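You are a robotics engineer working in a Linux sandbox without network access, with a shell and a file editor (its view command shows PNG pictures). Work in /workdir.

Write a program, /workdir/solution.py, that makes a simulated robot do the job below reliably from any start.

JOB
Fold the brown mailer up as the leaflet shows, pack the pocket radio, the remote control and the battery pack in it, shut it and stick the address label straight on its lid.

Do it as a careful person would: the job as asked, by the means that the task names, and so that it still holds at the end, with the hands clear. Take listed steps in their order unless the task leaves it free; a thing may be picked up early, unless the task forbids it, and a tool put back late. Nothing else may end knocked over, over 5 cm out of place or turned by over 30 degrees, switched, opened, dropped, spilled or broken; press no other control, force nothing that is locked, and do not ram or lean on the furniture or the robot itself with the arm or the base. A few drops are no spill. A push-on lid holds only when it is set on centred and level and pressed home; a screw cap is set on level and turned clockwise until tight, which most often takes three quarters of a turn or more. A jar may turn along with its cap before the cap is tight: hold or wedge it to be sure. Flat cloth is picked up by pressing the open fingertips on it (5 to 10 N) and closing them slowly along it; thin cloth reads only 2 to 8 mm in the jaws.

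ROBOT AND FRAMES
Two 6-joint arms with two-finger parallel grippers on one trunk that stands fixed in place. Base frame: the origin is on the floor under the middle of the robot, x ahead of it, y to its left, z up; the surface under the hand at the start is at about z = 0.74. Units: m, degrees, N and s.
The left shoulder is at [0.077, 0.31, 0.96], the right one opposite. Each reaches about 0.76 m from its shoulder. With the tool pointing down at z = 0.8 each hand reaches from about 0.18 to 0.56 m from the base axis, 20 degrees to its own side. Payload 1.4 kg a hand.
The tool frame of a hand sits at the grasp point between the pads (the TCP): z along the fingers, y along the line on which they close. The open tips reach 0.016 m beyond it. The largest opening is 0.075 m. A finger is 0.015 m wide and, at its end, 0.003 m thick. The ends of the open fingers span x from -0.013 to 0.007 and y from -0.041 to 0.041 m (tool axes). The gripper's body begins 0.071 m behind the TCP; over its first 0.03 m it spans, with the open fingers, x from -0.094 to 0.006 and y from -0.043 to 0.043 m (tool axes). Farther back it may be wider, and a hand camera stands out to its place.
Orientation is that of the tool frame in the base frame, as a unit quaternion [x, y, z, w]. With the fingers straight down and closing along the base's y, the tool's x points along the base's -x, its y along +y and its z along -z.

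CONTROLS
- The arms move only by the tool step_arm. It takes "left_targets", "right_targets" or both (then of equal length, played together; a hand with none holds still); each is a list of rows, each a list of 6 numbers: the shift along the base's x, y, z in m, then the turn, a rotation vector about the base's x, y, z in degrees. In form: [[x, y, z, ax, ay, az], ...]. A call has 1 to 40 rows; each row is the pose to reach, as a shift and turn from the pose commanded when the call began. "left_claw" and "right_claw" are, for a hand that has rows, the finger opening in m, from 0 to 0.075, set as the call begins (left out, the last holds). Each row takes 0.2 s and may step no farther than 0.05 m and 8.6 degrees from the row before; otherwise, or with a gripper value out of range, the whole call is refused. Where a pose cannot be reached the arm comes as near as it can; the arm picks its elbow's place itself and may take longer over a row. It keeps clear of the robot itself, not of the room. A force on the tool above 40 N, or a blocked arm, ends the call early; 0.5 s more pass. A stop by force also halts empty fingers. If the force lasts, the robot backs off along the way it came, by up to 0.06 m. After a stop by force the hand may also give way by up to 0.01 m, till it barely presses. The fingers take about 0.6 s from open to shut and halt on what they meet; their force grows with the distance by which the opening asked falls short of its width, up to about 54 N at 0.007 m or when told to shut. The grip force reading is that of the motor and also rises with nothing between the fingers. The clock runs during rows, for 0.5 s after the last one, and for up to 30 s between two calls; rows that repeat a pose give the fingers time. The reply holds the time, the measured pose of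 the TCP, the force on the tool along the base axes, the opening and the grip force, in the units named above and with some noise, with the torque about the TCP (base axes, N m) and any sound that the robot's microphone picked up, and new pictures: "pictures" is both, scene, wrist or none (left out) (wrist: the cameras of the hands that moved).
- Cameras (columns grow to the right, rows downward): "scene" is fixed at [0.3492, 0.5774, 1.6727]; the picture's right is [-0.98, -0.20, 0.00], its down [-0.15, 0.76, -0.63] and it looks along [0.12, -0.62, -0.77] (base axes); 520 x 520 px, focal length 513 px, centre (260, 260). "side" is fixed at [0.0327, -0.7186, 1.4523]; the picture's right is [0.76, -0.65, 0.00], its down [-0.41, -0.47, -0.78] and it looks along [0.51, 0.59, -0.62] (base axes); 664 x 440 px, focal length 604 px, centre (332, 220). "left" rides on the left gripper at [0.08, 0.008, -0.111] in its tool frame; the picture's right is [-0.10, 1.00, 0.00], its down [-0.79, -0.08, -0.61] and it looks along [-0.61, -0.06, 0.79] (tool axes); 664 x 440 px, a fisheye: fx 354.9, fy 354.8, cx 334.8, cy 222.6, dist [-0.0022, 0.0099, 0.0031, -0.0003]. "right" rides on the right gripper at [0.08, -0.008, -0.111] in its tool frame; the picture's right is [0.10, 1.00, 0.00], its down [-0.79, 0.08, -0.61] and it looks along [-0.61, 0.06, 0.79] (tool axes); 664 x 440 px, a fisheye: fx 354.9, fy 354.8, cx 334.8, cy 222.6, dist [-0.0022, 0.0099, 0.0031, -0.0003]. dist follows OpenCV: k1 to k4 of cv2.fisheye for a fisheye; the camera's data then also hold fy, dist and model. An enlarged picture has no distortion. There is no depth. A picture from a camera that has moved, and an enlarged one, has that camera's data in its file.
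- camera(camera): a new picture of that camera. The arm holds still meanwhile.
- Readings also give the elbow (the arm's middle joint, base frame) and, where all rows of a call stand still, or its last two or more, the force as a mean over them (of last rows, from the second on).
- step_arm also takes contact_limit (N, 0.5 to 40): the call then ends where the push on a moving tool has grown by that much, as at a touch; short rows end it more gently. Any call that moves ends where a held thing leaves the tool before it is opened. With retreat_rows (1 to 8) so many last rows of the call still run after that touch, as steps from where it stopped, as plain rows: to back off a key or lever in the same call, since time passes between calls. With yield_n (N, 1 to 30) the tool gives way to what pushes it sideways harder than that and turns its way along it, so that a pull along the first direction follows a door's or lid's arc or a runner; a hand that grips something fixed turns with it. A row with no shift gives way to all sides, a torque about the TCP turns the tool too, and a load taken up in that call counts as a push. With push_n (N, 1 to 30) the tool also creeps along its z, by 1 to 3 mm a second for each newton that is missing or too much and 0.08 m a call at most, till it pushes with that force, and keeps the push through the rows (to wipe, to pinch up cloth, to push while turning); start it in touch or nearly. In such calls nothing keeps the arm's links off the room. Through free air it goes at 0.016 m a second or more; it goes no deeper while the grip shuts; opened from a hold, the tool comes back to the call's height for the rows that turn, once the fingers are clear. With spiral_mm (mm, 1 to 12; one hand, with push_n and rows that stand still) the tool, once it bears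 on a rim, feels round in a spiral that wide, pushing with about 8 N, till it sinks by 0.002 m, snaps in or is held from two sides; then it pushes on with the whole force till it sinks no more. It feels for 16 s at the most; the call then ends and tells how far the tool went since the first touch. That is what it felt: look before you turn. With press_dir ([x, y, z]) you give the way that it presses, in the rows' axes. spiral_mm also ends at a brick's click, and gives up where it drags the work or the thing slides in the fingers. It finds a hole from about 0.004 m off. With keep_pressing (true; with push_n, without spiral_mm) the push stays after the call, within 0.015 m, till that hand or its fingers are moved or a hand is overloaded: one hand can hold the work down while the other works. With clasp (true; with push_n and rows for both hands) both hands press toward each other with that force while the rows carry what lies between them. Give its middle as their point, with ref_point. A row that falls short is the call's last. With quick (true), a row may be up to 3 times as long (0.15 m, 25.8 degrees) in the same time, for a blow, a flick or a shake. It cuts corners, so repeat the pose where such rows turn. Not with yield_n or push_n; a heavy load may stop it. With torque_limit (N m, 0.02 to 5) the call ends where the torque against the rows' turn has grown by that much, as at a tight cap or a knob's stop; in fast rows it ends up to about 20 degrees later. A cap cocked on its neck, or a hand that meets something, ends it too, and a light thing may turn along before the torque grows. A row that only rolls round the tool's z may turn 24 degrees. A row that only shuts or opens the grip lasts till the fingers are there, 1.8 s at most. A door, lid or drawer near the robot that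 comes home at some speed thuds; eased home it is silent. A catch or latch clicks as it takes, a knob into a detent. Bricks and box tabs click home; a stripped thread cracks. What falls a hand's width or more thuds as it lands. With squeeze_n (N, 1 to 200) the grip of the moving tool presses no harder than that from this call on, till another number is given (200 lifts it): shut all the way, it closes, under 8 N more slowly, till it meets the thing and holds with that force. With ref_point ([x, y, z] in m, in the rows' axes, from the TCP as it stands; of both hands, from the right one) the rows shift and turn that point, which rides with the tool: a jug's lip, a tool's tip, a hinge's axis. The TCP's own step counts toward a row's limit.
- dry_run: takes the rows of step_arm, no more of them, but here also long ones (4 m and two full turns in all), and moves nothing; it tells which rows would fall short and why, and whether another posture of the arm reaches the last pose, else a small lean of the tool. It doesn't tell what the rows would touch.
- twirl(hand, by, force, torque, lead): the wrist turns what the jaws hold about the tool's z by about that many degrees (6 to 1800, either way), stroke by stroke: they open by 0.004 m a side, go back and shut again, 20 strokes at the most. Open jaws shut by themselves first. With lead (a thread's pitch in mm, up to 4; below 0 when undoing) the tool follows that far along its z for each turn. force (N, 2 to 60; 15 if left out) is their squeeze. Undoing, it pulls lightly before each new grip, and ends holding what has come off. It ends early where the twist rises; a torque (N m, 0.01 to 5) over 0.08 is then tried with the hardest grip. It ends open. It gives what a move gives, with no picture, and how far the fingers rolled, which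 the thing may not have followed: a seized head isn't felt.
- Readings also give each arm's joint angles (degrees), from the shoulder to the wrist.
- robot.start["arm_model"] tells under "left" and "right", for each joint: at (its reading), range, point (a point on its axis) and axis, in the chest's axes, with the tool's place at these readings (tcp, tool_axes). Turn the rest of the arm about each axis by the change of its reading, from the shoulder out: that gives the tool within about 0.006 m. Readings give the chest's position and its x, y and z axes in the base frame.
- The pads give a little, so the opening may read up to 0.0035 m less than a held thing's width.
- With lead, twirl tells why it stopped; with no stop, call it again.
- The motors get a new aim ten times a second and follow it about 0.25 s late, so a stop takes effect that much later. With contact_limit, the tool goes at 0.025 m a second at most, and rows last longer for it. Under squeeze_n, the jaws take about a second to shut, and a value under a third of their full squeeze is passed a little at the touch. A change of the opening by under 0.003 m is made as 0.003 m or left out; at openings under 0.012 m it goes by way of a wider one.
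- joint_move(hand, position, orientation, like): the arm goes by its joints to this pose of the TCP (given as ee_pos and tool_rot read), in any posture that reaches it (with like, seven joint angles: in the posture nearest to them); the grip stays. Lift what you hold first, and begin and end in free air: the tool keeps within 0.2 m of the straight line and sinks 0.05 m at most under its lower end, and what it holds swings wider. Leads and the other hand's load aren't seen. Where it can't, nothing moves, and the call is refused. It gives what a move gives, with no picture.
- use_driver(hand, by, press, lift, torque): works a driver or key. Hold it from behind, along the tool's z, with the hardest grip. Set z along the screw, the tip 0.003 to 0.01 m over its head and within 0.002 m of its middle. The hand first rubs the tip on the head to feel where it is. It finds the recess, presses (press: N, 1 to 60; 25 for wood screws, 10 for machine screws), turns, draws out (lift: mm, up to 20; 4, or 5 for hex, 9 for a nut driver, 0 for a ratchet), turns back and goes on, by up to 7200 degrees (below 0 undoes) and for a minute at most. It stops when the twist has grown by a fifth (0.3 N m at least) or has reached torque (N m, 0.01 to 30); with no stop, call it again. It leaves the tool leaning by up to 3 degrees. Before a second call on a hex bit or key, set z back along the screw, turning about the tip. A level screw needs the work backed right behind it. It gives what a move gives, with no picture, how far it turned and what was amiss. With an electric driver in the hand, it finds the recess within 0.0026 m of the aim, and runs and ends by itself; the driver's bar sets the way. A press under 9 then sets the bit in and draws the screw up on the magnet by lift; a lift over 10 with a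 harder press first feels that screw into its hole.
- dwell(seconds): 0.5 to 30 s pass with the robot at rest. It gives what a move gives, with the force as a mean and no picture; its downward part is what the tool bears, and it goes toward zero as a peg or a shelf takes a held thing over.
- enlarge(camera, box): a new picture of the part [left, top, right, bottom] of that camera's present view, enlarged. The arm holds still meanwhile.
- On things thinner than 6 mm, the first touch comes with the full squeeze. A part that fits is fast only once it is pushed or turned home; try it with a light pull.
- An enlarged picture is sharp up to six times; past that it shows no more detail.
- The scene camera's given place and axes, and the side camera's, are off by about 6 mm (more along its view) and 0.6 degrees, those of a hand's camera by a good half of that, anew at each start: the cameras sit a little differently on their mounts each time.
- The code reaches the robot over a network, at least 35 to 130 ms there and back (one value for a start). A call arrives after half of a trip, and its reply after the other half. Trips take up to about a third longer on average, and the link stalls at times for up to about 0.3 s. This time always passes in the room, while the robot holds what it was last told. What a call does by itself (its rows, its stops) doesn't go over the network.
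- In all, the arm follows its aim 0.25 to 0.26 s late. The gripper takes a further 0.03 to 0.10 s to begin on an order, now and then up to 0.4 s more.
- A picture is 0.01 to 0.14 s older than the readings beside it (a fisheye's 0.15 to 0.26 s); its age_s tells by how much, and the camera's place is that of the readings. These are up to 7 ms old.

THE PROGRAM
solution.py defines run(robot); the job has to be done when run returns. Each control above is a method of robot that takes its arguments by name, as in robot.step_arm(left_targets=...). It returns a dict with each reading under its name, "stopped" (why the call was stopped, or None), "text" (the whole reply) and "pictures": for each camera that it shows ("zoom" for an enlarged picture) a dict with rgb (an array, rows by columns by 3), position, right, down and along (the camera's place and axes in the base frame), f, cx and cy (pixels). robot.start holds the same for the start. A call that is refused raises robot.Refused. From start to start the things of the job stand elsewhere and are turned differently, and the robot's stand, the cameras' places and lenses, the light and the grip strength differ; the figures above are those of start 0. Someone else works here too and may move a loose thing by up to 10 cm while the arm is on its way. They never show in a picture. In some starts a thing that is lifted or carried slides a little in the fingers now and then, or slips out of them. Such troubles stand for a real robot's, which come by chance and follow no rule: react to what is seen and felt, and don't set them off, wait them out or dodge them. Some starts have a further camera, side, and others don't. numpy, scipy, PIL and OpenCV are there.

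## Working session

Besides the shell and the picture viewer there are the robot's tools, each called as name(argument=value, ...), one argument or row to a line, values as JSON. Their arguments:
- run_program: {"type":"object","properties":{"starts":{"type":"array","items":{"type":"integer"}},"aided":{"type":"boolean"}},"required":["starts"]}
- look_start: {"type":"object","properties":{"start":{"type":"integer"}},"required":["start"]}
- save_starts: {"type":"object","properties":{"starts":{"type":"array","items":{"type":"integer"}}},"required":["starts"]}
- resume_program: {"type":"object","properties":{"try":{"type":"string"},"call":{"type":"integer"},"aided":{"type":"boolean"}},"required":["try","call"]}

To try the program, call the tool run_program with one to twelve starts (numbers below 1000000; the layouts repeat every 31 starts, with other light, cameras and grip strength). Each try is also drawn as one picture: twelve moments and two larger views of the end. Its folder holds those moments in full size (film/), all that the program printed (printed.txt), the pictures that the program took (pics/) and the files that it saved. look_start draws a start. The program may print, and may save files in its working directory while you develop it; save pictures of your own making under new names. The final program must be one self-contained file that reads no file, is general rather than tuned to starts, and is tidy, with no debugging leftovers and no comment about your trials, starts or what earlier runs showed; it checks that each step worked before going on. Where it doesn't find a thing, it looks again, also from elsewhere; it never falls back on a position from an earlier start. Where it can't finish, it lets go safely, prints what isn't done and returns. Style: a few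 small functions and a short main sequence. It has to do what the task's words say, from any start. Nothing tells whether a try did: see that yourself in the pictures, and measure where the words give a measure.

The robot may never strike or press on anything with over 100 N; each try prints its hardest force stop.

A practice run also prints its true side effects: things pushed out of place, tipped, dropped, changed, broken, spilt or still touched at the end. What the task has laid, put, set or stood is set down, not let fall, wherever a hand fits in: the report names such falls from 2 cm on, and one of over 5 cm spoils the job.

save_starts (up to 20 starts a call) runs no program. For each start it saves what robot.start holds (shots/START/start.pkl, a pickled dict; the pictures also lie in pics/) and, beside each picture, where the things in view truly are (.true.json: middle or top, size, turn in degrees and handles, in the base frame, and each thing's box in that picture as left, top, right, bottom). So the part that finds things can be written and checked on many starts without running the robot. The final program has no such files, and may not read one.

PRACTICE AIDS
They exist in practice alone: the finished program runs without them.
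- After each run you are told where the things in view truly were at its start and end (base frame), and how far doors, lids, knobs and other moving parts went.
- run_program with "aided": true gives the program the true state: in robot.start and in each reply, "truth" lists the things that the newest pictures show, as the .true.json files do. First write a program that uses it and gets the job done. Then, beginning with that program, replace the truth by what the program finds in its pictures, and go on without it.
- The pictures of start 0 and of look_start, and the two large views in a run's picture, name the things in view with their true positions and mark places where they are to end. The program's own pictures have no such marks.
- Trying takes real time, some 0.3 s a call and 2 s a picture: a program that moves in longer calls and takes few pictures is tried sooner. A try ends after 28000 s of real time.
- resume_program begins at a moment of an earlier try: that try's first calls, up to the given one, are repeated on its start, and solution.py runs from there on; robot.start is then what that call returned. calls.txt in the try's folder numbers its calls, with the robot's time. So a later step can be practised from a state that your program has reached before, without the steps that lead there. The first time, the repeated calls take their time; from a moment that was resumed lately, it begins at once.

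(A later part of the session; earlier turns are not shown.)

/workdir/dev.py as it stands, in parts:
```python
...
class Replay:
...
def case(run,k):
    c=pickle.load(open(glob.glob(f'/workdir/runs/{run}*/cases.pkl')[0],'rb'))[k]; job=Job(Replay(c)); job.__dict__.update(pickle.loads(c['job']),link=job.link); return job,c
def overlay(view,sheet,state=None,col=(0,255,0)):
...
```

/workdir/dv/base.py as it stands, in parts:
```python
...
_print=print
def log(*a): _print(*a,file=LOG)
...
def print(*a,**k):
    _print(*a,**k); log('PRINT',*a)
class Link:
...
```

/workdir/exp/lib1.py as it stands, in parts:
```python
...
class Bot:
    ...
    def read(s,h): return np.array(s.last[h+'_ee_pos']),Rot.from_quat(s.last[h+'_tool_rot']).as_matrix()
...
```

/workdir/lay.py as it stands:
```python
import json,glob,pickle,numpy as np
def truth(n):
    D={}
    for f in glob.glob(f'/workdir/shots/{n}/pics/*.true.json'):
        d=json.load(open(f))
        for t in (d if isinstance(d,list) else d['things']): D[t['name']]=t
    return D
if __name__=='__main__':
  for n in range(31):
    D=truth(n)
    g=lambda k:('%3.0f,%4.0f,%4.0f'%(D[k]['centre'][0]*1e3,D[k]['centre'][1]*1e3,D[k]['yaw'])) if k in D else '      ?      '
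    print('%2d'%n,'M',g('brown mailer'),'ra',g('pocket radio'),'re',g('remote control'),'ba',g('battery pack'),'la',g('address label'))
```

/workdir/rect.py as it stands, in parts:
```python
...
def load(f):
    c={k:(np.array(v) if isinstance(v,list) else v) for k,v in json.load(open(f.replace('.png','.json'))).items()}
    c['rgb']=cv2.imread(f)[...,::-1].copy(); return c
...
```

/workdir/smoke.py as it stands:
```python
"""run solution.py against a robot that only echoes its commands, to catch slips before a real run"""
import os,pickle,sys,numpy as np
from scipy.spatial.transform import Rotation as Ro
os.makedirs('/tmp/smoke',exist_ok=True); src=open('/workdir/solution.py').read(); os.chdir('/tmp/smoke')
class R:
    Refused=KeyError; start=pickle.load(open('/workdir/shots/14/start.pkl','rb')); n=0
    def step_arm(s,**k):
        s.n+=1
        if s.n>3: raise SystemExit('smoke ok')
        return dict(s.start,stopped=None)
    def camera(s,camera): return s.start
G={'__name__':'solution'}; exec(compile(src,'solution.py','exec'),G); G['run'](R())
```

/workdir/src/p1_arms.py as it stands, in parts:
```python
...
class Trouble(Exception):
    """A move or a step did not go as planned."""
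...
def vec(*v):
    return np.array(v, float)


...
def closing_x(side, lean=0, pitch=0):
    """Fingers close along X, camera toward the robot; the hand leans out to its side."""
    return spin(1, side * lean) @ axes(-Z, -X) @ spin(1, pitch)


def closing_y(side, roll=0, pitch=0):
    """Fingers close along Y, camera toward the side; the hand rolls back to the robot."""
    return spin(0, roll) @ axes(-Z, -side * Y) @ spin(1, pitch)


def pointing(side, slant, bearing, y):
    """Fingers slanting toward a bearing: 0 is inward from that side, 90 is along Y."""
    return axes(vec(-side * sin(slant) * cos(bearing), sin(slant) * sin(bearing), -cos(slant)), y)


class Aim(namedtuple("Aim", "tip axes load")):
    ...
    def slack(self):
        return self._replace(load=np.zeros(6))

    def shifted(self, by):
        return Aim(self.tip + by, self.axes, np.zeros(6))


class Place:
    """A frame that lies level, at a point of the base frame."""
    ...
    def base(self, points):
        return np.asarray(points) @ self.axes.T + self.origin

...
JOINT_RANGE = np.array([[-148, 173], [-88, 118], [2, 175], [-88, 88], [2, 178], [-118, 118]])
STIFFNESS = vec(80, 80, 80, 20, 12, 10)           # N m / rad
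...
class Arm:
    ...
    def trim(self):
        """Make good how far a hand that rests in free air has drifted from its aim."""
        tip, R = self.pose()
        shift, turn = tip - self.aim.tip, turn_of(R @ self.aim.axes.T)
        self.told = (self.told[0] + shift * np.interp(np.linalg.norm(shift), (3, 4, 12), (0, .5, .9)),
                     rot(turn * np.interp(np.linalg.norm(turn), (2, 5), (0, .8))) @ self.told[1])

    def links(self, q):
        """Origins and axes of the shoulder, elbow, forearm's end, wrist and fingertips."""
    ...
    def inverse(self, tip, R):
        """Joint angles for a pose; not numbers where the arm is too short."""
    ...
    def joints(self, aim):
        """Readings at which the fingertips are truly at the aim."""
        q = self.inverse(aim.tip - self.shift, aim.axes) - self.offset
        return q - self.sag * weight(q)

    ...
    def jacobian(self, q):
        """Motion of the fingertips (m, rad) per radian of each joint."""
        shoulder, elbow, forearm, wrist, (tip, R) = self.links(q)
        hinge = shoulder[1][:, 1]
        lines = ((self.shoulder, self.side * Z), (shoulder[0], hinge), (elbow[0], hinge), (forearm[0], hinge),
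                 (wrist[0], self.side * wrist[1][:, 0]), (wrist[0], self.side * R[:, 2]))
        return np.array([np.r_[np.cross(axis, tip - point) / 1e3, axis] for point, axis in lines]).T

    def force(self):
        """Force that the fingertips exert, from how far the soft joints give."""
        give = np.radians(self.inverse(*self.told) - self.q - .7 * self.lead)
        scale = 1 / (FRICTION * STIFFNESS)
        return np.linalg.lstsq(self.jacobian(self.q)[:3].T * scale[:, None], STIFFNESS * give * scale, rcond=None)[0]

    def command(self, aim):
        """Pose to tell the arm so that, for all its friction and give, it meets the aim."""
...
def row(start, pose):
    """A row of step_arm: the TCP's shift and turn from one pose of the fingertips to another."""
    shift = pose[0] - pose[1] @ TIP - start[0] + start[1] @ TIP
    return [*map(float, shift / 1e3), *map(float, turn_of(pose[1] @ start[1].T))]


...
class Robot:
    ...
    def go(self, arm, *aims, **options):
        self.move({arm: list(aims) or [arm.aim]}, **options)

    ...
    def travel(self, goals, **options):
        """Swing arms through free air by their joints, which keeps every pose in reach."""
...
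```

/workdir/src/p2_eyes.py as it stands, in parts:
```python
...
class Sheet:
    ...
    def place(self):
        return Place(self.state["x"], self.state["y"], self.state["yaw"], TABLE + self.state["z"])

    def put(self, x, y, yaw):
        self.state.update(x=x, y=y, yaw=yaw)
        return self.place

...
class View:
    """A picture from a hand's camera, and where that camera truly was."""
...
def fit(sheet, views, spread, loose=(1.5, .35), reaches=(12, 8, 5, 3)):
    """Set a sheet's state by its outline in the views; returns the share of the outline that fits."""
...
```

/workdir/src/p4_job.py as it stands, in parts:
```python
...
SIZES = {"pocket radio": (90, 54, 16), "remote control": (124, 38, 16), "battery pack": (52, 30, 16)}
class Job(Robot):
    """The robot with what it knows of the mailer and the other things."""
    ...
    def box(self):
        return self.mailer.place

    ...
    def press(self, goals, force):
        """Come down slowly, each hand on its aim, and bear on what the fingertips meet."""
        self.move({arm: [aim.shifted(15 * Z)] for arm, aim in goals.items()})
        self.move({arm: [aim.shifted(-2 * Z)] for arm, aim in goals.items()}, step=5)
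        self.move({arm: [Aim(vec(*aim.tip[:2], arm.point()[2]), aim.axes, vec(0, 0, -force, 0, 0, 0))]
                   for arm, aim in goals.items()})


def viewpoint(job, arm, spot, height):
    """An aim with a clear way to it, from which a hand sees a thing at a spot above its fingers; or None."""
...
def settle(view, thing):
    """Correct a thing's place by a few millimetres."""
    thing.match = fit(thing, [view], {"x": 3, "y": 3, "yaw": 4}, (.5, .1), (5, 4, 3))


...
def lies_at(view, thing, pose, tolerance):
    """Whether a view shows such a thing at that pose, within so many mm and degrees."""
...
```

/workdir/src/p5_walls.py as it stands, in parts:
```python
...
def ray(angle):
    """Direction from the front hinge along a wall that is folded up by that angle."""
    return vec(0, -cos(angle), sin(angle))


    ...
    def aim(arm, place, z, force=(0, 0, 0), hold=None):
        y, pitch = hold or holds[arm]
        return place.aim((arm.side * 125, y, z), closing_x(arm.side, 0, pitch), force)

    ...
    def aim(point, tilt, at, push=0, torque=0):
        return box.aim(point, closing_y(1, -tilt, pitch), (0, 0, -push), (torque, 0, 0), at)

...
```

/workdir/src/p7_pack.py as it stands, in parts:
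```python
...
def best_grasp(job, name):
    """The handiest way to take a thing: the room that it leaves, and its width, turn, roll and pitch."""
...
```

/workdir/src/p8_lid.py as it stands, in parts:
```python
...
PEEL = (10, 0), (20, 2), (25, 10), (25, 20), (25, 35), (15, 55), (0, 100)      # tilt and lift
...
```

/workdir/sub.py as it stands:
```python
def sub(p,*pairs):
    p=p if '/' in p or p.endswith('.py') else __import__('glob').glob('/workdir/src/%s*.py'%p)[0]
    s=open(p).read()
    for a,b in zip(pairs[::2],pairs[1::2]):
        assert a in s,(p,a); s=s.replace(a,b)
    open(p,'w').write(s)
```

```bash
cd /workdir && cat > e.py <<'EOF'
from sub import sub
sub('p2','self.state.update(x=x, y=y, yaw=yaw)','self.state.update(x=x, y=y, z=0.0, yaw=yaw)')
sub('p8','(22 * arm.side, -31.5 - back, 6)','(22 * arm.side, -29 - back, 5.5)',
'''    job.travel({arm: aim(0, 70, 22)}, claw=26, rest=1)
    view, before = View(job, arm), job.label.place.pose
    if not lies_at(view, job.label, before, 14):
        raise Trouble("the label is not where it was")
    settle(view, job.label)
    job.label.put(*(before + job.label.place.pose) / 2)
    job.go(arm, aim(0, 0, 22), step=15)
    job.go(arm, aim(), step=8)
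    job.go(arm, claw=0, squeeze=200, rest=4)
''','''    job.travel({arm: aim(0, 70, 24)}, claw=36, rest=1)
    before = job.label.place.pose
    match = fit(job.label, [View(job, arm)], dict(x=6, y=6, z=6, yaw=3), (.5, .1), (12, 8, 5, 4, 3))
    if match < .55 or abs(job.label.place.pose - before).max() > 16:
        raise Trouble("the label is not where it was")
    job.go(arm, aim(0, -3, 24), step=15, rest=1)
    arm.trim()
    job.go(arm, aim(0, -3), step=8)
    job.go(arm, aim(), claw=0, squeeze=200, rest=5)
''','((0, 0, 22), (0, 70, 22), *PEEL[2::2])','((0, 0, 24), (0, 70, 24), *PEEL[2::2])','aims, 26, "feeder"','aims, 36, "feeder"','pitch, 0, 0, 22), 26, card','pitch, 0, 0, 24), 36, card')
EOF
python3 e.py; sed -n '/^def search/,$p' src/p2_eyes.py | tail -8; grep -E "^  #(11[5-9]|12[0-1]|39[0-2]) " runs/139_start99/log.txt | cut -c1-200 | sed 's/  */ /g';  grep -E "LOOK" runs/139_start99/log.txt | sed -n '8,14p' | cut -c1-200 | sed 's/  */ /g'; cat src/p7_pack.py
```

```text
        pattern = mask - window * mask.sum() / window.sum()
        match, mean, power = (cv2.filter2D(image, -1, kernel, borderType=cv2.BORDER_CONSTANT) for image, kernel in (
            (plan, pattern / np.sqrt((pattern ** 2).sum() * window.sum())), (plan, window / window.sum()),
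            (plan ** 2, window / window.sum())))
        scores.append((*cv2.minMaxLoc(match / np.sqrt(power - mean ** 2 + hidden ** 2))[1::2], yaw))
    score, (i, j), yaw = max(scores)
    sheet.put(xs[i], ys[j], yaw)
    return score
 #116 t197 hold_down:1078<overbend_front:1132 L[-74 28 128]>[-74 30 130] o0.0 f[ 0 0 -1] s2 other s8
 #117 t198 hold_down:1079<overbend_front:1132 L[-34 28 93]>[-36 29 94] o0.0 f[ 2 1 -2] s7 other s8
 #118 t199 press:807<hold_down:1080<overbend_front:1132 L[-34 28 18]>[-33 30 18] o0.0 f[ 1 0 -1] s3 other s7
 #119 t200 press:808<hold_down:1080<overbend_front:1132 L[-34 28 1]>[-33 30 7] o0.0 f[ 2 1 -3] s4 other s9
 #120 t202 press:809<hold_down:1080<overbend_front:1132 L[-34 28 7]>[-36 28 2] o0.0 f[ -3 -1 -16] s18 other s6
 #121 t204 sweep:1145<overbend_front:1149 R[ 62 -50 52]>[ 64 -42 53] o34.1 f[0 0 1] s1 L[-34 28 7]>[-26 39 12] o0.0 f[0 0 0] s1 !! stopped in row 4 (left hand): the arm was blocked (hand on s
 #390 t636 find:863<pack:1569 L[-191 173 162]>[-191 173 163] o75.0 f[ 1 2 -3] s5 
 #392 t639 pick:1500<pack:1570 L[-155 228 143]>[-157 225 145] o48.0 f[ 6 6 -9] s2 !! out of reach by 0.007 m and 4.0 degrees 
LOOK 9 #135 m0.95 1.3s [ 384.5 -171.1 -92.4] > [ 402. -159.8 -74.5] err [3. 1.2 0.5] fr=75>42(42)~0 ba=51>50(?)~1
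LOOK 10 #145 steady:1064<slide:1059 m0.94 0.1s [ 385. -169.8 -92. ] > [ 378.3 -171.2 -92.3] err [9.3 4.8 0.7] fr=80>73(79)~0 ba=50>52(50)~0
LOOK 11 #162 overbend_front:1162 m0.97 0.6s [ 378.3 -171.2 -92.3] > [ 383.6 -178.1 -87.1] err [ 6.6 2.9 -0.1] fr=87>93(93)~1 ba=52>52(?)~0 Lfrea=-45>-45(-44)~1 Rfrea=-45>-45(-44)~1
LOOK 12 #170 steady:1064<slide:1059<fold_side:1278 m0.98 0.1s [ 395. -168.1 -90. ] > [ 396.2 -169.1 -89.5] err [6.2 3.9 0.5] fr=83>83(82)~1 ba=52>52(50)~1 Lfrea=-45>-45(-44)~1 Rfrea=-45>-45(-44)~1
LOOK 13 #177 steady:1064<fold_side:1287 m0.97 0.1s [ 396.2 -169.1 -89.5] > [ 398.8 -170.7 -90.4] err [6.8 3.3 0.6] fr=83>83(82)~2 ba=52>53(50)~0 Lfrea=80>80(88)~1 Rfrea=-45>-45(-44)~1
LOOK 14 #184 steady:1064<fold_side:1287 m0.96 0.1s [ 398.8 -170.7 -90.4] > [ 398.5 -169.9 -89.4] err [7.5 3.1 0.6] fr=83>83(82)~2 ba=53>45(42)~1 Lfrea=87>87(87)~1 Rfrea=-45>-45(-44)~1 Lbaea=80>80(?)
LOOK 15 #197 fold_side:1295 m0.90 0.7s [ 398.5 -169.9 -89.4] > [ 399.1 -173. -89.3] err [7.1 4. 0.7] fr=86>86(86)~1 ba=45>49(?)~1 Lfrea=87>87(?)~1 Rfrea=-45>-45(-44)~1 Lbaea=81>81(?)~0 Lou=40>43(4


# ---------------------------------------------------------------- packing

def shift_box(job, place):
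    """Clamp the folded mailer between the two hands and slide it to a place, unless it lies there."""
    def aims(*stages):
        return {arm: [beside(job, arm, x, z, 25, force=(-clamp, 0), y=2, pitch=-38) for x, z, clamp in stages] for arm in job.arms}

    for _ in range(4):
        if (abs(job.box.pose - place) < (9, 12, 4)).all():
            return
        before = state_at(job.box.pose)
        job.travel({arm: path[0] for arm, path in aims((140, 100, 0)).items()}, claw=0)
        job.move(aims((115, 36, 0), (102, 36, 0), (102, 36, 7)), step=15)
        job.mailer.put(*place)
        job.move(aims((102, 36, 7)), step=12, turn=3, rest=1)
        job.move(aims((102, 36, 0), (115, 36, 0), (140, 100, 0)), step=15)
        job.review(before)
    raise Trouble("the mailer would not slide into place")


def grasp_aim(thing, across, turn, roll, pitch):
    """Aim for the open fingers on either side of a thing, the lower one just over the table."""
    height = 1 - 6 * sin(pitch) + (across / 2 + 9) * sin(abs(roll))
    return thing.place.aim(height * Z, spin(2, turn) @ closing_y(-1, roll, pitch))


def best_grasp(job, name):
    """The handiest way to take a thing: the room that it leaves, and its width, turn, roll and pitch."""
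    (length, width, _), arm = SIZES[name], job.left
    card, found = job.mailer.posed(job.fold)[0], [(-99, None)]
    for roll, pitch, turn in product((0, 7, -7), (-15, -25, -35), (0, 90, 180)):
        grasp = length if turn == 90 else width, turn, roll, pitch
        aims = [grasp_aim(job.items[name], *grasp).shifted(up * Z) for up in (0, 50)]
        if grasp[0] < 60 and arm.margin(*aims) > 4 and found[-1][0] < 10:
            opening = grasp[0] + 18
            found.append((min(10, headroom(job, arm, aims, opening, name), *[clearance(arm, a, opening, card) for a in aims]), grasp))
    return max(found, key=lambda option: option[0])


def packing_place(job):
    """Where the mailer leaves room to pick the things up, turned so that the wrist clears its lid."""
    now, others = job.box.pose, neighbours(job)

    def merit(pose):
        job.mailer.put(*pose)
        gap = np.linalg.norm(job.mailer.posed(job.fold)[0][:, None] - others, axis=2).min()
        rooms = [best_grasp(job, name)[0] for name in job.items]
        room = headroom(job, job.right, [beside(job, job.right, 95, 35, 0, y=-5, pitch=-45)], 35)
        return min(gap - 8, room, 10) + rooms[0] + min(rooms) + 4 * (pose is now) - abs(pose[1] + 25) / 50

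    places = [vec(max(395, job.edge + 110), y, -64) for y in range(25, -130, -25)]
    best = max(places + [now] * (abs(now - places[0]) < (15, 160, 6)).all().item(), key=merit)
    job.mailer.put(*now)
    return best


def pick(job, name):
    """Take a thing off the table; returns the width held and the hand's pitch."""
    arm, thing = job.left, job.items[name]
    room, grasp = best_grasp(job, name)
    if room < 0:
        raise Trouble(f"there is no way to take the {name}")
    across = grasp[0]
    for above in [grasp_aim(thing, *grasp).shifted(up * Z) for up in (140, 50)]:
        if arm.margin(above) > 2:
            job.travel({arm: above}, claw=across + 18, rest=1)
    view = View(job, arm)
    if not lies_at(view, thing, thing.place.pose, 15):
        raise Trouble(f"the {name} is not where it was")
    settle(view, thing)
    aim = grasp_aim(thing, *grasp)
    job.go(arm, aim.shifted(22 * Z))
    job.go(arm, aim, step=5)
    if arm.point()[2] > aim.tip[2] + 5:
        raise Trouble(f"a finger came down on the {name}")
    job.go(arm, claw=0, squeeze=40, rest=3)
    if not across - 6 < arm.opening < across + 3:
        raise Trouble(f"the fingers missed the {name}")
    return across, grasp[3]


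def over_pile(job, pitch, *point):
    return job.box.aim(point, closing_y(-1, 8, pitch))


def stow(job, name, level, across, pitch):
    """Carry a thing low round the lid's wing and set it on the pile; after trouble, put it back."""
    arm, aim, trail = job.left, partial(over_pile, job, pitch), [job.left.aim]

    def carry(*aims):
        for goal in aims:
            job.travel({arm: goal}, claw=across - 8)
            trail.append(goal)
            if arm.opening < across - 6:
                job.items[name].put(*arm.point()[:2], -90)
                raise Trouble(f"the {name} slipped from the fingers")

    try:
        carry(arm.aim.shifted(25 * Z))
        y, turn = job.tip(arm)[1], arm.joints(aim(-232, -3, 45)) - arm.q
        if y > 20 or abs(turn[5]) > 70:
            carry(Aim(job.box.base((-290, np.clip(y, 130, 220), 36)), arm.pose(arm.q + turn / 4)[1], np.zeros(6)),
                  aim(-290, 130, 36), aim(-260, 40, 40))
        carry(aim(-232, -3, 45))
        job.look(job.right)
        carry(aim(-185, -5, 100), aim(-100, -5, 100), aim(-15, -5, 100), aim(0, 3, 80))
        low = max(level + 3 - 6 * sin(pitch) + across / 2 * sin(8), 87 - 76 * cos(pitch))
        job.go(arm, aim(0, 6, low + 15), step=12)
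        job.go(arm, aim(0, 6, low), step=5, rest=1)
    except Trouble:
        for goal in trail[::-1] * (arm.opening > across - 6):
            job.travel({arm: goal}, step=15)
        raise
    job.go(arm, claw=across + 6, rest=3)
    job.go(arm, aim(0, 4, 75), aim(-10, -10, 115), step=15)


def lies_inside(job, name, level):
    """Whether a look into the mailer from above shows a thing on top of the pile."""
    arm, thing, outside = job.left, deepcopy(job.items[name]), over_pile(job, -15, -170, -35, 135)
    if job.tip(arm)[0] < -100:
        job.travel({arm: outside})
    job.go(arm, over_pile(job, -15, -10, -10, 115), claw=65, rest=1)
    view, thing.height = View(job, arm), thing.height + level
    job.go(arm, outside)
    return seen_near(view, thing, job.box.pose[:2], range(-180, 0, 4)) and (abs(job.box.local(thing.place.origin)) < (70, 35, 1)).all()


def pack(job):
    """Pile the things up in the mailer, the widest first."""
    for name, thing in list(job.items.items()):
        level = 3 + sum(size[2] for packed, size in SIZES.items() if packed not in job.items)
        if name != job.last_taken or not lies_inside(job, name, level):
            shift_box(job, packing_place(job))
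            find(job, job.left, {name: thing}, thing.place.pose[:2])
            grip, job.last_taken = pick(job, name), name
            stow(job, name, level, *grip)
            if not lies_inside(job, name, level):
                raise Trouble(f"the {name} is not in the mailer")
        del job.items[name]
        job.review()
```

```bash
cd /workdir && cat > t1.py <<'EOF'
from dev import *
import re
def give(arm,aim,lim):
    q=arm.joints(aim); J=arm.jacobian(q); g=np.degrees(J.T@aim.load/STIFFNESS)
    g/=max(1,abs(g[:3]).max()/7.6,np.linalg.norm(J[:3]@np.radians(g))/lim)
    a,b=arm.links(q)[-1],arm.links(np.clip(q+g,*(JOINT_RANGE+(-1,1)).T))[-1]; r=vec(*row(a,b))
    return g,np.linalg.norm(r[:3]),np.linalg.norm(r[3:]),q
out=[]
for d in sorted(glob.glob('runs/13[689]_start*')):
    C=pickle.load(open(d+'/cases.pkl','rb')); L=open(d+'/log.txt').read().split('\n'); last=None; seen=False
    for l in L:
        if l.startswith('LOOK'): last=int(l.split()[1])
        if 'hold_down' in l and 'overbend' in l: seen=True
        if seen and 'sweep' in l:
            seen=False; c=C[last]; job=Job(Replay(c)); job.__dict__.update(pickle.loads(c['job']),link=job.link); job.fold.update(c['after']); job.fold['z']=0
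            new=d[5:8]>'136'; f=.41*np.radians(.42*80+9.3)/.052*(ray(170)-(.3*(X+ray(80)) if new else 0))
            aim=job.box.aim((-34 if new else -50,28,7),pointing(-1,42,5,Y),vec(0,0,-24)-f*(.6,.6,0))
            g,o,a,q=give(job.left,aim,.125 if new else 9); out.append((o,'%s %s g%s off%.3f ang%.1f q%s'%(d[5:],'BLOCKED' if 'blocked' in l else 'ok',g.round(1),o,a,q.round())))
for o,s in sorted(out)[-17:]: print(re.sub(' +',' ',s))
EOF
python3 t1.py
```

```text
139_start96 ok g[0.9 7. 4.6 6.4 3.9 1.1] off0.118 ang19.0 q[ 34. 45. 101. 8. 57. -53.]
138_start10 ok g[0.9 7. 4.5 6.5 3.4 0.9] off0.118 ang18.7 q[ 36. 46. 98. 7. 58. -46.]
138_start15 ok g[1. 7.2 4.5 5.7 2.8 0.6] off0.118 ang17.8 q[ 40. 52. 88. 14. 61. -41.]
139_start123 ok g[0.9 6.4 4.2 6.9 1.6 1.1] off0.118 ang18.1 q[ 44. 48. 93. 0. 63. -38.]
139_start99 ok g[1. 6.7 4.2 6.1 2.1 0.7] off0.118 ang17.4 q[ 45. 55. 82. 10. 62. -36.]
139_start99 BLOCKED g[1. 6.7 4.2 6. 2.2 0.7] off0.118 ang17.4 q[ 45. 56. 80. 11. 61. -37.]
136_start19 ok g[0.5 7.5 5.1 7. 6.9 1.2] off0.122 ang21.3 q[ 22. 38. 112. 8. 53. -61.]
136_start20 ok g[0.6 7.6 4.9 6.3 5.4 0.8] off0.125 ang20.0 q[ 30. 49. 93. 14. 55. -53.]
136_start27 ok g[0.6 7.5 5.2 7.4 6.5 1.4] off0.126 ang21.9 q[ 25. 38. 113. 6. 53. -63.]
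136_start3 ok g[0.7 7.6 5. 7.1 5.1 1.2] off0.128 ang20.9 q[ 33. 45. 102. 8. 56. -54.]
136_start18 ok g[0.8 7.6 4.8 6.6 3.3 0.7] off0.128 ang19.5 q[ 41. 53. 87. 12. 62. -41.]
136_start25 ok g[0.7 7.6 5.1 7.5 3.7 1.2] off0.129 ang21.0 q[ 36. 44. 103. 5. 61. -49.]
136_start17 ok g[0.7 7.6 5.1 7.4 3.6 1.2] off0.132 ang20.9 q[ 34. 48. 94. 8. 60. -48.]
136_start18 BLOCKED g[0.9 7.6 4.8 7. 1.3 0.7] off0.133 ang19.7 q[ 39. 54. 85. 8. 69. -29.]
136_start18 ok g[1. 7.6 4.8 7.2 0.5 0.8] off0.134 ang19.8 q[ 39. 54. 86. 5. 73. -24.]
136_start18 BLOCKED g[1. 7.6 4.7 6.8 0.7 0.7] off0.135 ang19.3 q[ 34. 60. 74. 12. 72. -25.]
136_start28 ok g[0.8 7.6 5. 7.9 2.7 1.3] off0.138 ang21.3 q[ 42. 51. 90. 4. 61. -44.]
```

```bash
cd /workdir && ls runs/139_start99/film | tr '\n' ' '; grep -h "blocked" runs/*/log.txt runs/*/printed.txt | grep -o "stopped in row [0-9]* ([a-z ]*): the arm was blocked ([^)]*)" | sort | uniq -c; grep -l "blocked" runs/*/log.txt | tr '\n' ' '; grep -h "!!.*blocked" runs/*/log.txt | awk '{print $3}' | sed 's/:[0-9]*//g' | sort | uniq -c
```

```text
00_0s.png 01_44s.png 02_78s.png 03_119s.png 04_170s.png 05_240s.png 06_334s.png 07_462s.png 08_634s.png 09_742s.png 10_868s.png 11_944s.png       1 stopped in row 10 (right hand): the arm was blocked (arm near the robot's body)
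      4 stopped in row 18 (left hand): the arm was blocked (arm near the other arm)
     24 stopped in row 4 (left hand): the arm was blocked (hand on something outside)
runs/120_start14/log.txt runs/132_start4/log.txt runs/132_start6/log.txt runs/136_start18/log.txt runs/139_start99/log.txt       1 fold_wings<shut
      2 press<hold_down<overbend_front
      7 sweep<overbend_front
```

```bash
cd /workdir && for r in 132_start4 132_start6; do grep -B2 "!!.*blocked" runs/$r/log.txt | grep -v "^--" | sed 's/  */ /g; s/stopped in.*//; s/<overbend_front:[0-9]*//' | cut -c1-150 | grep -B1 '!!' | grep -v "^--"| head -12; grep "LOOK.*raise_back" runs/$r/log.txt | tail -1 | sed 's/  */ /g'| cut -c1-150; done; grep -n "hold_down(job, (" runs/132_start4/solution.py; grep -n "def press" -A8 runs/132_start4/solution.py | tail -3
```

```text
 #137 t230 press:800<hold_down:1066 L[-50 28 8]>[-52 22 0] o0.0 f[ -3 -1 -22] s23 other s9
 #138 t232 sweep:1124 R[ 66 -50 52]>[ 72 -46 51] o34.0 f[0 0 0] s2 L[-50 28 8]>[-44 32 10] o0.0 f[0 0 0] s2 !! 
 #162 t273 press:799<hold_down:1066 L[-50 28 1]>[-47 27 9] o0.0 f[10 3 -8] s3 other s2
 #163 t275 press:800<hold_down:1066 L[-50 28 9]>[-46 27 9] o0.0 f[0 0 0] s2 !! 
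 #188 t318 press:800<hold_down:1066 L[-50 28 9]>[-54 25 0] o0.0 f[ 1 0 -23] s26 other s3
 #189 t320 sweep:1124 R[ 59 -50 52]>[ 62 -49 53] o34.4 f[0 0 0] s1 L[-50 28 9]>[-42 32 10] o0.0 f[0 0 0] s2 !! 
LOOK 9 #132 steady:1050<slide:1045<raise_back:1105 m0.96 0.2s [ 385. -141.9 -92. ] > [ 388.6 -141.8 -92.1] err [-1.4 3.2 0.9] fr=80>75(80)~1 ba=49>48(
 #153 t239 press:800<hold_down:1066 L[-50 28 6]>[-55 24 -2] o0.0 f[ -4 -2 -21] s24 other s9
 #154 t241 sweep:1124 R[ 65 -50 52]>[ 72 -44 55] o34.0 f[0 0 0] s1 L[-50 28 6]>[-44 32 8] o0.0 f[0 0 0] s3 !! 
 #177 t278 press:799<hold_down:1066 L[-50 28 1]>[-48 29 7] o0.0 f[ 8 2 -7] s4 other s3
 #178 t280 press:800<hold_down:1066 L[-50 28 7]>[-47 31 7] o0.0 f[0 0 0] s1 !! 
 #202 t319 press:800<hold_down:1066 L[-50 28 7]>[-56 28 -2] o0.0 f[ 1 0 -24] s25 other s1
 #203 t321 sweep:1124 R[ 59 -50 52]>[ 62 -49 55] o34.0 f[0 0 0] s2 L[-50 28 7]>[-44 32 8] o0.0 f[0 0 0] s2 !! 
LOOK 13 #148 steady:1050<slide:1045<raise_back:1105 m0.99 0.2s [ 385. -162.1 -92. ] > [ 385.4 -162.6 -92.4] err [ 5.4 2.4 -0.4] fr=80>74(80)~0 ba=49>4
1074:    hold_down(job, (-50, 155), 18)
1113:    hold_down(job, (-50, 28), 25)
1824-        raise Trouble("the label is not on the lid")
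1825-
1826-
```

```bash
cd /workdir && cat > dv/w.py <<'EOF'
def run(r):
    global MOST_GIVE, MOST_OFFSET
    MOST_GIVE, MOST_OFFSET = 99, 9
    job=Job(Link(r)); JOB[:]=[job]; a=job.left; job.mailer.put(400,-100,-90)
    job.travel({job.right:Place(300,-500,-90).aim(220*Z,closing_x(1))})
    for x,y,tool in ((415,-135,pointing(-1,42,5,Y)),(415,-40,pointing(-1,42,5,Y)),(380,30,pointing(-1,42,5,Y)),(480,-120,pointing(-1,42,5,Y)),(420,0,closing_x(-1)),(400,-60,closing_y(-1,0,-25))):
        aim=Place(x,y,-90).aim((0,0,3),tool)
        try:
            job.travel({a:aim.shifted(70*Z)},claw=0); job.press({a:aim},12); base=a.aim; txt=''
            for f in np.arange(14,36,1.5):
                before=(a.q,a.read)
                at=base._replace(load=vec(0,0,-f,0,0,0))
                job.go(a,at,rest=5)
                e=a.inverse(*a.told)-a.inverse(*a.read); o=vec(*row(a.read,a.told))
                txt='f%.1f s%.0f err%s off%.3f dz%.3f ang%.1f q%s'%(f,a.strain,e.round(1),np.linalg.norm(o[:3]),o[2],np.linalg.norm(o[3:]),a.q.round())
            _print(x,y,'never',txt)
        except Trouble as t: _print(x,y,str(t)[11:60],'| last ok:',' '.join(txt.split()))
        job.go(a,a.aim.slack(),a.aim.shifted(70*Z))
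EOF
./b w
```

```text
2029 solution.py
```

run_program(
  starts=[99],
  aided=true,
)

```text
start 99: the program ran to its end; ended at 176 s after 102 calls; force stops 0; side effects: none; picture: runs/140_start99/film.png
truly, at the start (base frame, m): brown mailer middle [0.429, -0.142, 0.741], turned -69.0 degrees; pocket radio middle [0.387, 0.153, 0.748], turned -112.0 degrees; brown mailer inside top [0.432, -0.141, 0.743], turned -69.0 degrees; remote control middle [0.477, 0.2, 0.748], turned -95.0 degrees; battery pack middle [0.549, 0.162, 0.748], turned -62.0 degrees; address label middle [0.479, -0.516, 0.815], turned -94.0 degrees; brown mailer front wall middle [0.347, -0.174, 0.741], turned to 0.0 degrees (shut 90.0, open 0.0); brown mailer right front ear middle [0.391, -0.284, 0.741], turned to -0.0 degrees (shut 90.0, open 0.0); brown mailer right outer wall middle [0.476, -0.266, 0.741], turned to -0.0 degrees (shut 90.0, open 0.0); brown mailer left front ear middle [0.305, -0.062, 0.741], turned to -0.0 degrees (shut 90.0, open 0.0); brown mailer back wall middle [0.511, -0.11, 0.741], turned to -0.0 degrees (shut 90.0, open 0.0); brown mailer left outer wall middle [0.381, -0.018, 0.741], turned to -0.0 degrees (shut 90.0, open 0.0); brown mailer right wall top middle [0.49, -0.301, 0.741], turned to 0.0 degrees (shut 90.0, open 0.0); brown mailer right back ear middle [0.552, -0.222, 0.741], turned to 0.0 degrees (shut 90.0, open 0.0); brown mailer left wall top middle [0.368, 0.016, 0.741], turned to 0.0 degrees (shut 90.0, open 0.0); brown mailer right inner wall middle [0.503, -0.335, 0.741], turned to 0.0 degrees (shut 90.0, open 0.0)
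truly, at the end (base frame, m): brown mailer middle [0.434, -0.15, 0.741], turned -69.0 degrees; pocket radio middle [0.387, 0.153, 0.748], turned -112.0 degrees; brown mailer inside top [0.438, -0.149, 0.743], turned -69.0 degrees; remote control middle [0.477, 0.2, 0.748], turned -95.0 degrees; battery pack middle [0.549, 0.162, 0.748], turned -62.0 degrees; address label middle [0.479, -0.516, 0.815], turned -94.0 degrees; brown mailer left outer wall middle [0.385, -0.027, 0.742], turned to 0.2 degrees (shut 90.0, open 0.0); brown mailer left wall top middle [0.372, 0.008, 0.742], turned to 1.2 degrees (shut 90.0, open 0.0); brown mailer left back ear middle [0.471, -0.008, 0.742], turned to 0.2 degrees (shut 90.0, open 0.0); brown mailer left front ear middle [0.31, -0.071, 0.742], turned to 0.2 degrees (shut 90.0, open 0.0); brown mailer left inner wall middle [0.358, 0.042, 0.743], turned to 0.7 degrees (shut 90.0, open 0.0); brown mailer back wall middle [0.516, -0.118, 0.741], turned to 0.0 degrees (shut 90.0, open 0.0); brown mailer front wall middle [0.352, -0.182, 0.742], turned to 0.0 degrees (shut 90.0, open 0.0); brown mailer left lid wing middle [0.555, 0.018, 0.742], turned to 0.1 degrees (shut 90.0, open 0.0); brown mailer lid middle [0.596, -0.087, 0.742], turned to 0.0 degrees (shut 90.0, open 0.0); brown mailer right outer wall middle [0.482, -0.274, 0.742], turned to 0.0 degrees (shut 90.0, open 0.0)
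truly, parts that move: brown mailer front wall turns from 90 (shut) to 0 (open) degrees: 0 at the start, 0 to 0 on the way, 0 at the end; brown mailer right front ear turns from 90 (shut) to 0 (open) degrees: -0 at the start, -0 to -0 on the way, 0 at the end; brown mailer right outer wall turns from 90 (shut) to 0 (open) degrees: -0 at the start, -0 to -0 on the way, 0 at the end; brown mailer left front ear turns from 90 (shut) to 0 (open) degrees: -0 at the start, -0 to 0.2 on the way, 0.2 at the end; brown mailer back wall turns from 90 (shut) to 0 (open) degrees: -0 at the start, -0 to 0.1 on the way, 0 at the end; brown mailer left outer wall turns from 90 (shut) to 0 (open) degrees: -0 at the start, -0.1 to 0.2 on the way, 0.2 at the end; brown mailer right wall top turns from 90 (shut) to 0 (open) degrees: 0 at the start, 0 to 0 on the way, 0 at the end; brown mailer right back ear turns from 90 (shut) to 0 (open) degrees: 0 at the start, 0 to 0 on the way, 0 at the end
415 -135 row 6 (left hand): the arm was blocked (hand on s | last ok: f21.5 s23 err[0.2 7.4 4.2 9. 3.8 0.2] off0.136 dz-0.095 ang21.0 q[ 45. 55. 83. 6. 65. -36.]
415 -40 row 3 (left hand): the arm was blocked (hand on s | last ok: f33.5 s30 err[-0.4 9.6 6.7 9.1 6.5 -0.3] off0.165 dz-0.097 ang26.1 q[ 36. 45. 103. 3. 62. -44.]
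380 30 never f35.0 s33 err[-0.7  8.3  5.9  9.6  7.4 -1.2] off0.143 dz-0.074 ang24.4 q[ 31.  36. 122.  -4.  60. -49.]
480 -120 row 6 (left hand): the arm was blocked (hand on s | last ok: f18.5 s18 err[-0.4 6.1 6. 4.5 3.2 -0.5] off0.123 dz-0.092 ang16.7 q[ 40. 65. 62. 21. 63. -40.]
420 0 never f35.0 s30 err[ 0.5  8.9  7.5 -5.2  5.4 -0.1] off0.113 dz-0.093 ang12.5 q[36. 68. 52. 62. 89. 37.]
400 -60 row 4 (left hand): the arm was blocked (hand on s | last ok: f32.0 s29 err[-0.3 9.1 6.8 3.4 1. -0.3] off0.135 dz-0.088 ang19.2 q[ 44. 53. 81. 30. 75. -44.]
```

```bash
cd /workdir && cat > e.py <<'EOF'
from sub import sub
sub('p1','''MOST_GIVE, MOST_OFFSET = 7.6, .125                # with more (degrees, m), the arm counts as blocked
''','''MOST_OFFSET = .086                                # m along any axis; with much more, the arm counts as blocked
''','''        J = self.jacobian(q)
        give = np.degrees(J.T @ aim.load / STIFFNESS)
        give /= max(1, abs(give[:3]).max() / MOST_GIVE, np.linalg.norm(J[:3] @ np.radians(give)) / MOST_OFFSET)
        return self.links(np.clip(q + self.lead + give, *(JOINT_RANGE + (-1, 1)).T))[-1]
''','''        give = self.lead + np.degrees(self.jacobian(q).T @ aim.load / STIFFNESS)
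        give /= max(1, np.abs(row(self.links(q)[-1], self.links(q + give)[-1])[:3]).max() / MOST_OFFSET)
        return self.links(np.clip(q + give, *(JOINT_RANGE + (-1, 1)).T))[-1]
''')
EOF
python3 e.py
cat > t1.py <<'EOF'
from dev import *
job,c=case('139_start99',10)
job.fold['z']=0
for pose in ((384,-171,-92),(385,-120,-92),(385,-75,-92),(420,-100,-92)):
    job.mailer.put(*pose)
    for arm,aim in ((job.left,job.box.aim((-34,28,7),pointing(-1,42,5,Y),(0,0,-24))),(job.right,job.box.aim((64,14,12),closing_y(1,0,-42),(0,2,-28)))):
        arm.aim=aim; arm.lead=np.zeros(6); arm.q=arm.joints(aim); arm.told=arm.command(aim); print(pose,arm.name,arm.force().round(1),end=' ')
    print()
EOF
python3 t1.py; grep -E "^  #(38[5-9]|39[0-9]|40[0-3]) " runs/139_start99/log.txt | cut -c1-150 | sed 's/  */ /g'; grep "FIND" runs/139_start99/log.txt | sed -n '5,9p'
```

```text
(384, -171, -92) left [  0.   -0.  -18.3] (384, -171, -92) right [  2.   -0.1 -28. ] 
(385, -120, -92) left [ -0.   0. -21.] (385, -120, -92) right [  2.   -0.1 -28. ] 
(385, -75, -92) left [ -0.    0.  -23.7] (385, -75, -92) right [  2.   -0.1 -28. ] 
(420, -100, -92) left [  0.   -0.  -20.3] (420, -100, -92) right [  2.   -0.1 -28. ] 
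 #386 t630 lies_inside:1559<pack:1572 L[-170 -35 135]>[-167 -33 135] o65.3 f[ 2 1 -4] s4 
 #387 t634 pack:1575 L[-191 31 150]>[-187 32 152] o75.0 f[ 1 1 -2] s2 R[167 -97 150]>[167 -96 151] o74.7 f[ 0 -1 2] s3 
 #390 t636 find:863<pack:1569 L[-191 173 162]>[-191 173 163] o75.0 f[ 1 2 -3] s5 
 #392 t639 pick:1500<pack:1570 L[-155 228 143]>[-157 225 145] o48.0 f[ 6 6 -9] s2 !! out of reach by 0.007 m and 4.0 degrees 
 #393 t640 withdraw:1858 L[-155 228 143]>[-156 225 146] o68.0 f[ 6 6 -10] s2 
 #393 t640 withdraw:1858 L[-162 227 177]>[-156 225 146] o68.0 f[ 6 6 -10] s2 !! the left arm can't reach [555. 169. 894.] 
 #393 t640 withdraw:1858 L[-160 227 162]>[-156 225 146] o68.0 f[ 6 6 -10] s2 !! the left arm can't reach [554. 172. 902.] 
 #393 t640 withdraw:1858 L[-155 228 188]>[-156 225 146] o68.0 f[ 6 6 -10] s2 !! the left arm can't reach [556. 167. 898.] 
 #393 t640 withdraw:1858 L[-155 228 188]>[-156 225 146] o68.0 f[ 6 6 -10] s2 !! the left arm can't reach [556. 167. 898.] 
 #393 t640 withdraw:1858 L[-155 228 188]>[-156 225 146] o68.0 f[ 6 6 -10] s2 !! the left arm can't reach [556. 167. 898.] 
 #394 t643 L[-191 32 150]>[-196 28 149] o75.0 f[ 2 2 -3] s2 R[167 -98 150]>[167 -96 151] o74.7 f[-1 -1 1] s2 
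 #397 t646 find:863<pack:1569 L[-191 173 162]>[-189 171 165] o75.0 f[ 0 2 -3] s8 
 #399 t649 pick:1500<pack:1570 L[-155 229 143]>[-153 227 147] o48.0 f[ 4 4 -7] s3 
 #400 t651 pick:1500<pack:1570 L[-155 229 53]>[-154 228 46] o48.0 f[ 1 2 -1] s7 
 #402 t652 pick:1506<pack:1570 L[-154 226 25]>[-156 226 26] o48.0 f[ 1 2 -3] s5 
 #403 t653 pick:1507<pack:1570 L[-154 226 3]>[-156 225 7] o48.0 f[ 2 2 -4] s1 
FIND 26 1 pocket radio [ 394.3  159.9 -111.4] [ 7.3  3.9 -0.4]
FIND 30 1 remote control [481.7 202.1 -95.1] [ 4.7  2.1 -0.1]
FIND 34 1 battery pack [556.4 167.  -61.4] [7.4 5.  0.6]
FIND 36 1 battery pack [557.5 166.7 -61.3] [8.5 4.7 0.7]
FIND 47 4 address label [ 484.7 -516.1  -93.7] [ 5.7 -0.1  0.3]
```

```bash
cd /workdir && cat > t2.py <<'EOF'
import glob,re,sys,numpy as np
for d in sorted(glob.glob('runs/1[3-9][0-9]_start*/log.txt')):
    P={}
    for l in open(d):
        m=re.match(r'FIND \d+ \d+ (\w+ \w+) \[([^\]]*)\]',l)
        if m:
            p=np.array(m[2].split(),float)
            if m[1] in P and np.abs(p-P[m[1]]).max()>12: print(d[5:-8],m[1],P[m[1]].round(),'->',(p-P[m[1]]).round(),'after:',why)
            P[m[1]]=p
        if l.startswith('PRINT'): why=l[6:60].strip()
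        if l.startswith('STEP'): why=''
EOF
python3 t2.py
```

```text
131_start5 address label [ 666. -381.  -58.] -> [-152.   30.  -60.] after: survey: not found: address label
132_start1 pocket radio [299. 331. -97.] -> [ 3. 88. -0.] after: pack: the fingers missed the pocket radio
135_start0 battery pack [596. 224. -76.] -> [-50. -44.   5.] after: pack: the battery pack is not where it was
135_start11 remote control [490. 325. -95.] -> [-79. -16.   3.] after: pack: the fingers missed the remote control
135_start2 battery pack [ 585.  144. -143.] -> [ 3. -4. 26.] after: 
135_start4 remote control [376. 218. -89.] -> [ -1. -14.   0.] after: 
136_start25 battery pack [ 601.  336. -108.] -> [ 8. 65.  3.] after: pack: the battery pack is not where it was
136_start28 remote control [373. 181. -94.] -> [ 11.  24. -11.] after: pack: the remote control slipped from the fingers
138_start16 pocket radio [288. 339. -78.] -> [34. 55. -2.] after: pack: the pocket radio is not where it was
139_start116 battery pack [474. 208. -54.] -> [-55. 106.  -8.] after: pack: the battery pack slipped from the fingers
139_start117 pocket radio [274. 305. -82.] -> [-1. 61.  2.] after: pack: the pocket radio is not where it was
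139_start122 remote control [420. 301. -98.] -> [-22.  94.   5.] after: pack: the fingers missed the remote control
```

```bash
cd /workdir && cat > t1.py <<'EOF'
from dev import *
import collections
job,c=case('139_start99',25); job.fold['z']=0
print({k:round(v) for k,v in job.fold.items()}, list(job.items))
for s in (job.label,*job.items.values()): s.state['z']=0
allit=dict(job.items)
job.mailer.put(400,-50,-64)
for name in SIZES:
    job.items={name:allit[name]}; print(name)
    for y in range(500,99,-50):
        line=''
        for x in range(180,721,30):
            n=0
            for yaw in (-60,-90,-120):
                allit[name].put(x,y,yaw); n+=best_grasp(job,name)[0]>=0
            v=viewpoint(job,job.left,vec(min(max(x,230),620),y),8) is not None
            line+=' %d%s'%(n,' ' if v else 'x')
        print('%4d'%y,line)
print('    ',''.join('%3d'%(x//10) for x in range(180,721,30)))
for n in SIZES:
    P=np.array([truth(N)[n]['centre'][:2] for N in range(31)])*1e3; print(n,P.min(0),P.max(0))
EOF
time python3 t1.py
```

```text
{'x': 410, 'y': -75, 'yaw': -64, 'base': 0, 'front': 90, 'back': 90, 'lid': 2, 'flap': 0, 'left front ear': 90, 'right front ear': 90, 'left back ear': 90, 'right back ear': 90, 'left outer': 90, 'right outer': 90, 'left top': 90, 'right top': 90, 'left inner': 90, 'right inner': 90, 'left wing': 0, 'right wing': 0, 'z': 0} ['pocket radio', 'remote control', 'battery pack']
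pocket radio
 500  2  2  3  3  3  3  3  3  3  3  3  3  3  3  2  1  0  0  0 
 450  1  2  2  3  3  3  3  3  3  3  3  3  3  3  3  1  1  0  0 
 400  0x 0x 2  3  3  3  3  3  3  3  3  3  3  3  3  2  1  0  0 
 350  0x 0x 2x 3  3  3  3  3  3  3  3  3  3  3  3  2  1  0  0 
 300  0x 0x 3x 3  3  3  3  3  3  3  3  3  3  3  3  2  2  0  0 
 250  0x 0x 2x 3  3  3  3  3  3  3  3  3  3  3  3  2  1  0  0 
 200  0x 0x 2  3  3  3  3  3  3  3  3  3  3  3  3  2  1  0  0 
 150  0  0  2  3  3  3  3  2  3  3  3  3  3  3  3  1  1  0  0 
 100  0  0  3  3  3  3  0  0  0  3  3  3x 3x 3x 2  1  0  0  0 
remote control
 500  2  2  3  3  3  3  3  3  3  3  3  3  3  3  2  1  0  0  0 
 450  1  2  2  3  3  3  3  3  3  3  3  3  3  3  3  1  1  0  0 
 400  0x 2x 2  3  3  3  3  3  3  3  3  3  3  3  3  2  1  0  0 
 350  0x 0x 2x 3  3  3  3  3  3  3  3  3  3  3  3  2  1  0  0 
 300  0x 0x 3x 3  3  3  3  3  3  3  3  3  3  3  3  2  2  0  0 
 250  0x 0x 2x 3  3  3  3  3  3  3  3  3  3  3  3  2  1  0  0 
 200  0x 2x 2  3  3  3  3  3  3  3  3  3  3  3  3  2  1  0  0 
 150  0  2  2  3  3  3  3  2  3  3  3  3  3  3  3  1  1  0  0 
 100  0  2  3  3  3  3  0  0  0  3  3  3x 3x 3x 2  1  0  0  0 
battery pack
 500  3  3  3  3  3  3  3  3  3  3  3  3  3  3  3  3  2  0  0 
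 450  3  3  3  3  3  3  3  3  3  3  3  3  3  3  3  3  3  0  0 
 400  0x 3x 3  3  3  3  3  3  3  3  3  3  3  3  3  3  3  2  0 
 350  0x 0x 2x 3  3  3  3  3  3  3  3  3  3  3  3  3  3  3  0 
 300  0x 0x 3x 3  3  3  3  3  3  3  3  3  3  3  3  3  3  3  0 
 250  0x 0x 2x 3  3  3  3  3  3  3  3  3  3  3  3  3  3  3  0 
 200  0x 2x 2  3  3  3  3  3  3  3  3  3  3  3  3  3  3  2  0 
 150  0  2  2  3  3  3  3  2  3  3  3  3  3  3  3  3  3  0  0 
 100  0  2  3  3  3  3  0  0  0  3  3  3x 3x 3x 3  3  2  0  0 
      18 21 24 27 30 33 36 39 42 45 48 51 54 57 60 63 66 69 72
pocket radio [257. 153.] [449. 386.]
remote control [347. 179.] [549. 427.]
battery pack [446. 112.] [624. 361.]
real	0m44.879s
user	0m44.818s
sys	0m0.192s
```

```bash
cd /workdir && sed -i 's/if arm.margin(above) > 2:/if arm.margin(above) > 4:/' src/p7_pack.py && python3 - <<'EOF'
import re
s=open('/workdir/dev.py').read()
s=s.replace("link=job.link); return job,c","link=job.link)\n    for t in (job.mailer,job.label,*job.items.values()): t.state.setdefault('z',0.)\n    return job,c").replace("f'/workdir/runs/{run}*/cases.pkl'","f'/workdir/runs/{run}/cases.pkl'")
open('/workdir/dev.py','w').write(s)
EOF
cat > s <<'EOF'
#!/bin/bash
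# ./s RUN : compact summary
./sm $1 | sed -E 's/ [A-Za-z]*=[-0-9]*//g; s/PRINT//; s/marks:.* 10:([0-9]+).*/\1/; s/^#[0-9]+ END \[[^]]*\]/   /' | grep -v "all done" | cut -c1-150
EOF
chmod +x s; ./b all; python3 smoke.py | tail -1
```

```text
2011 solution.pysmoke ok
```

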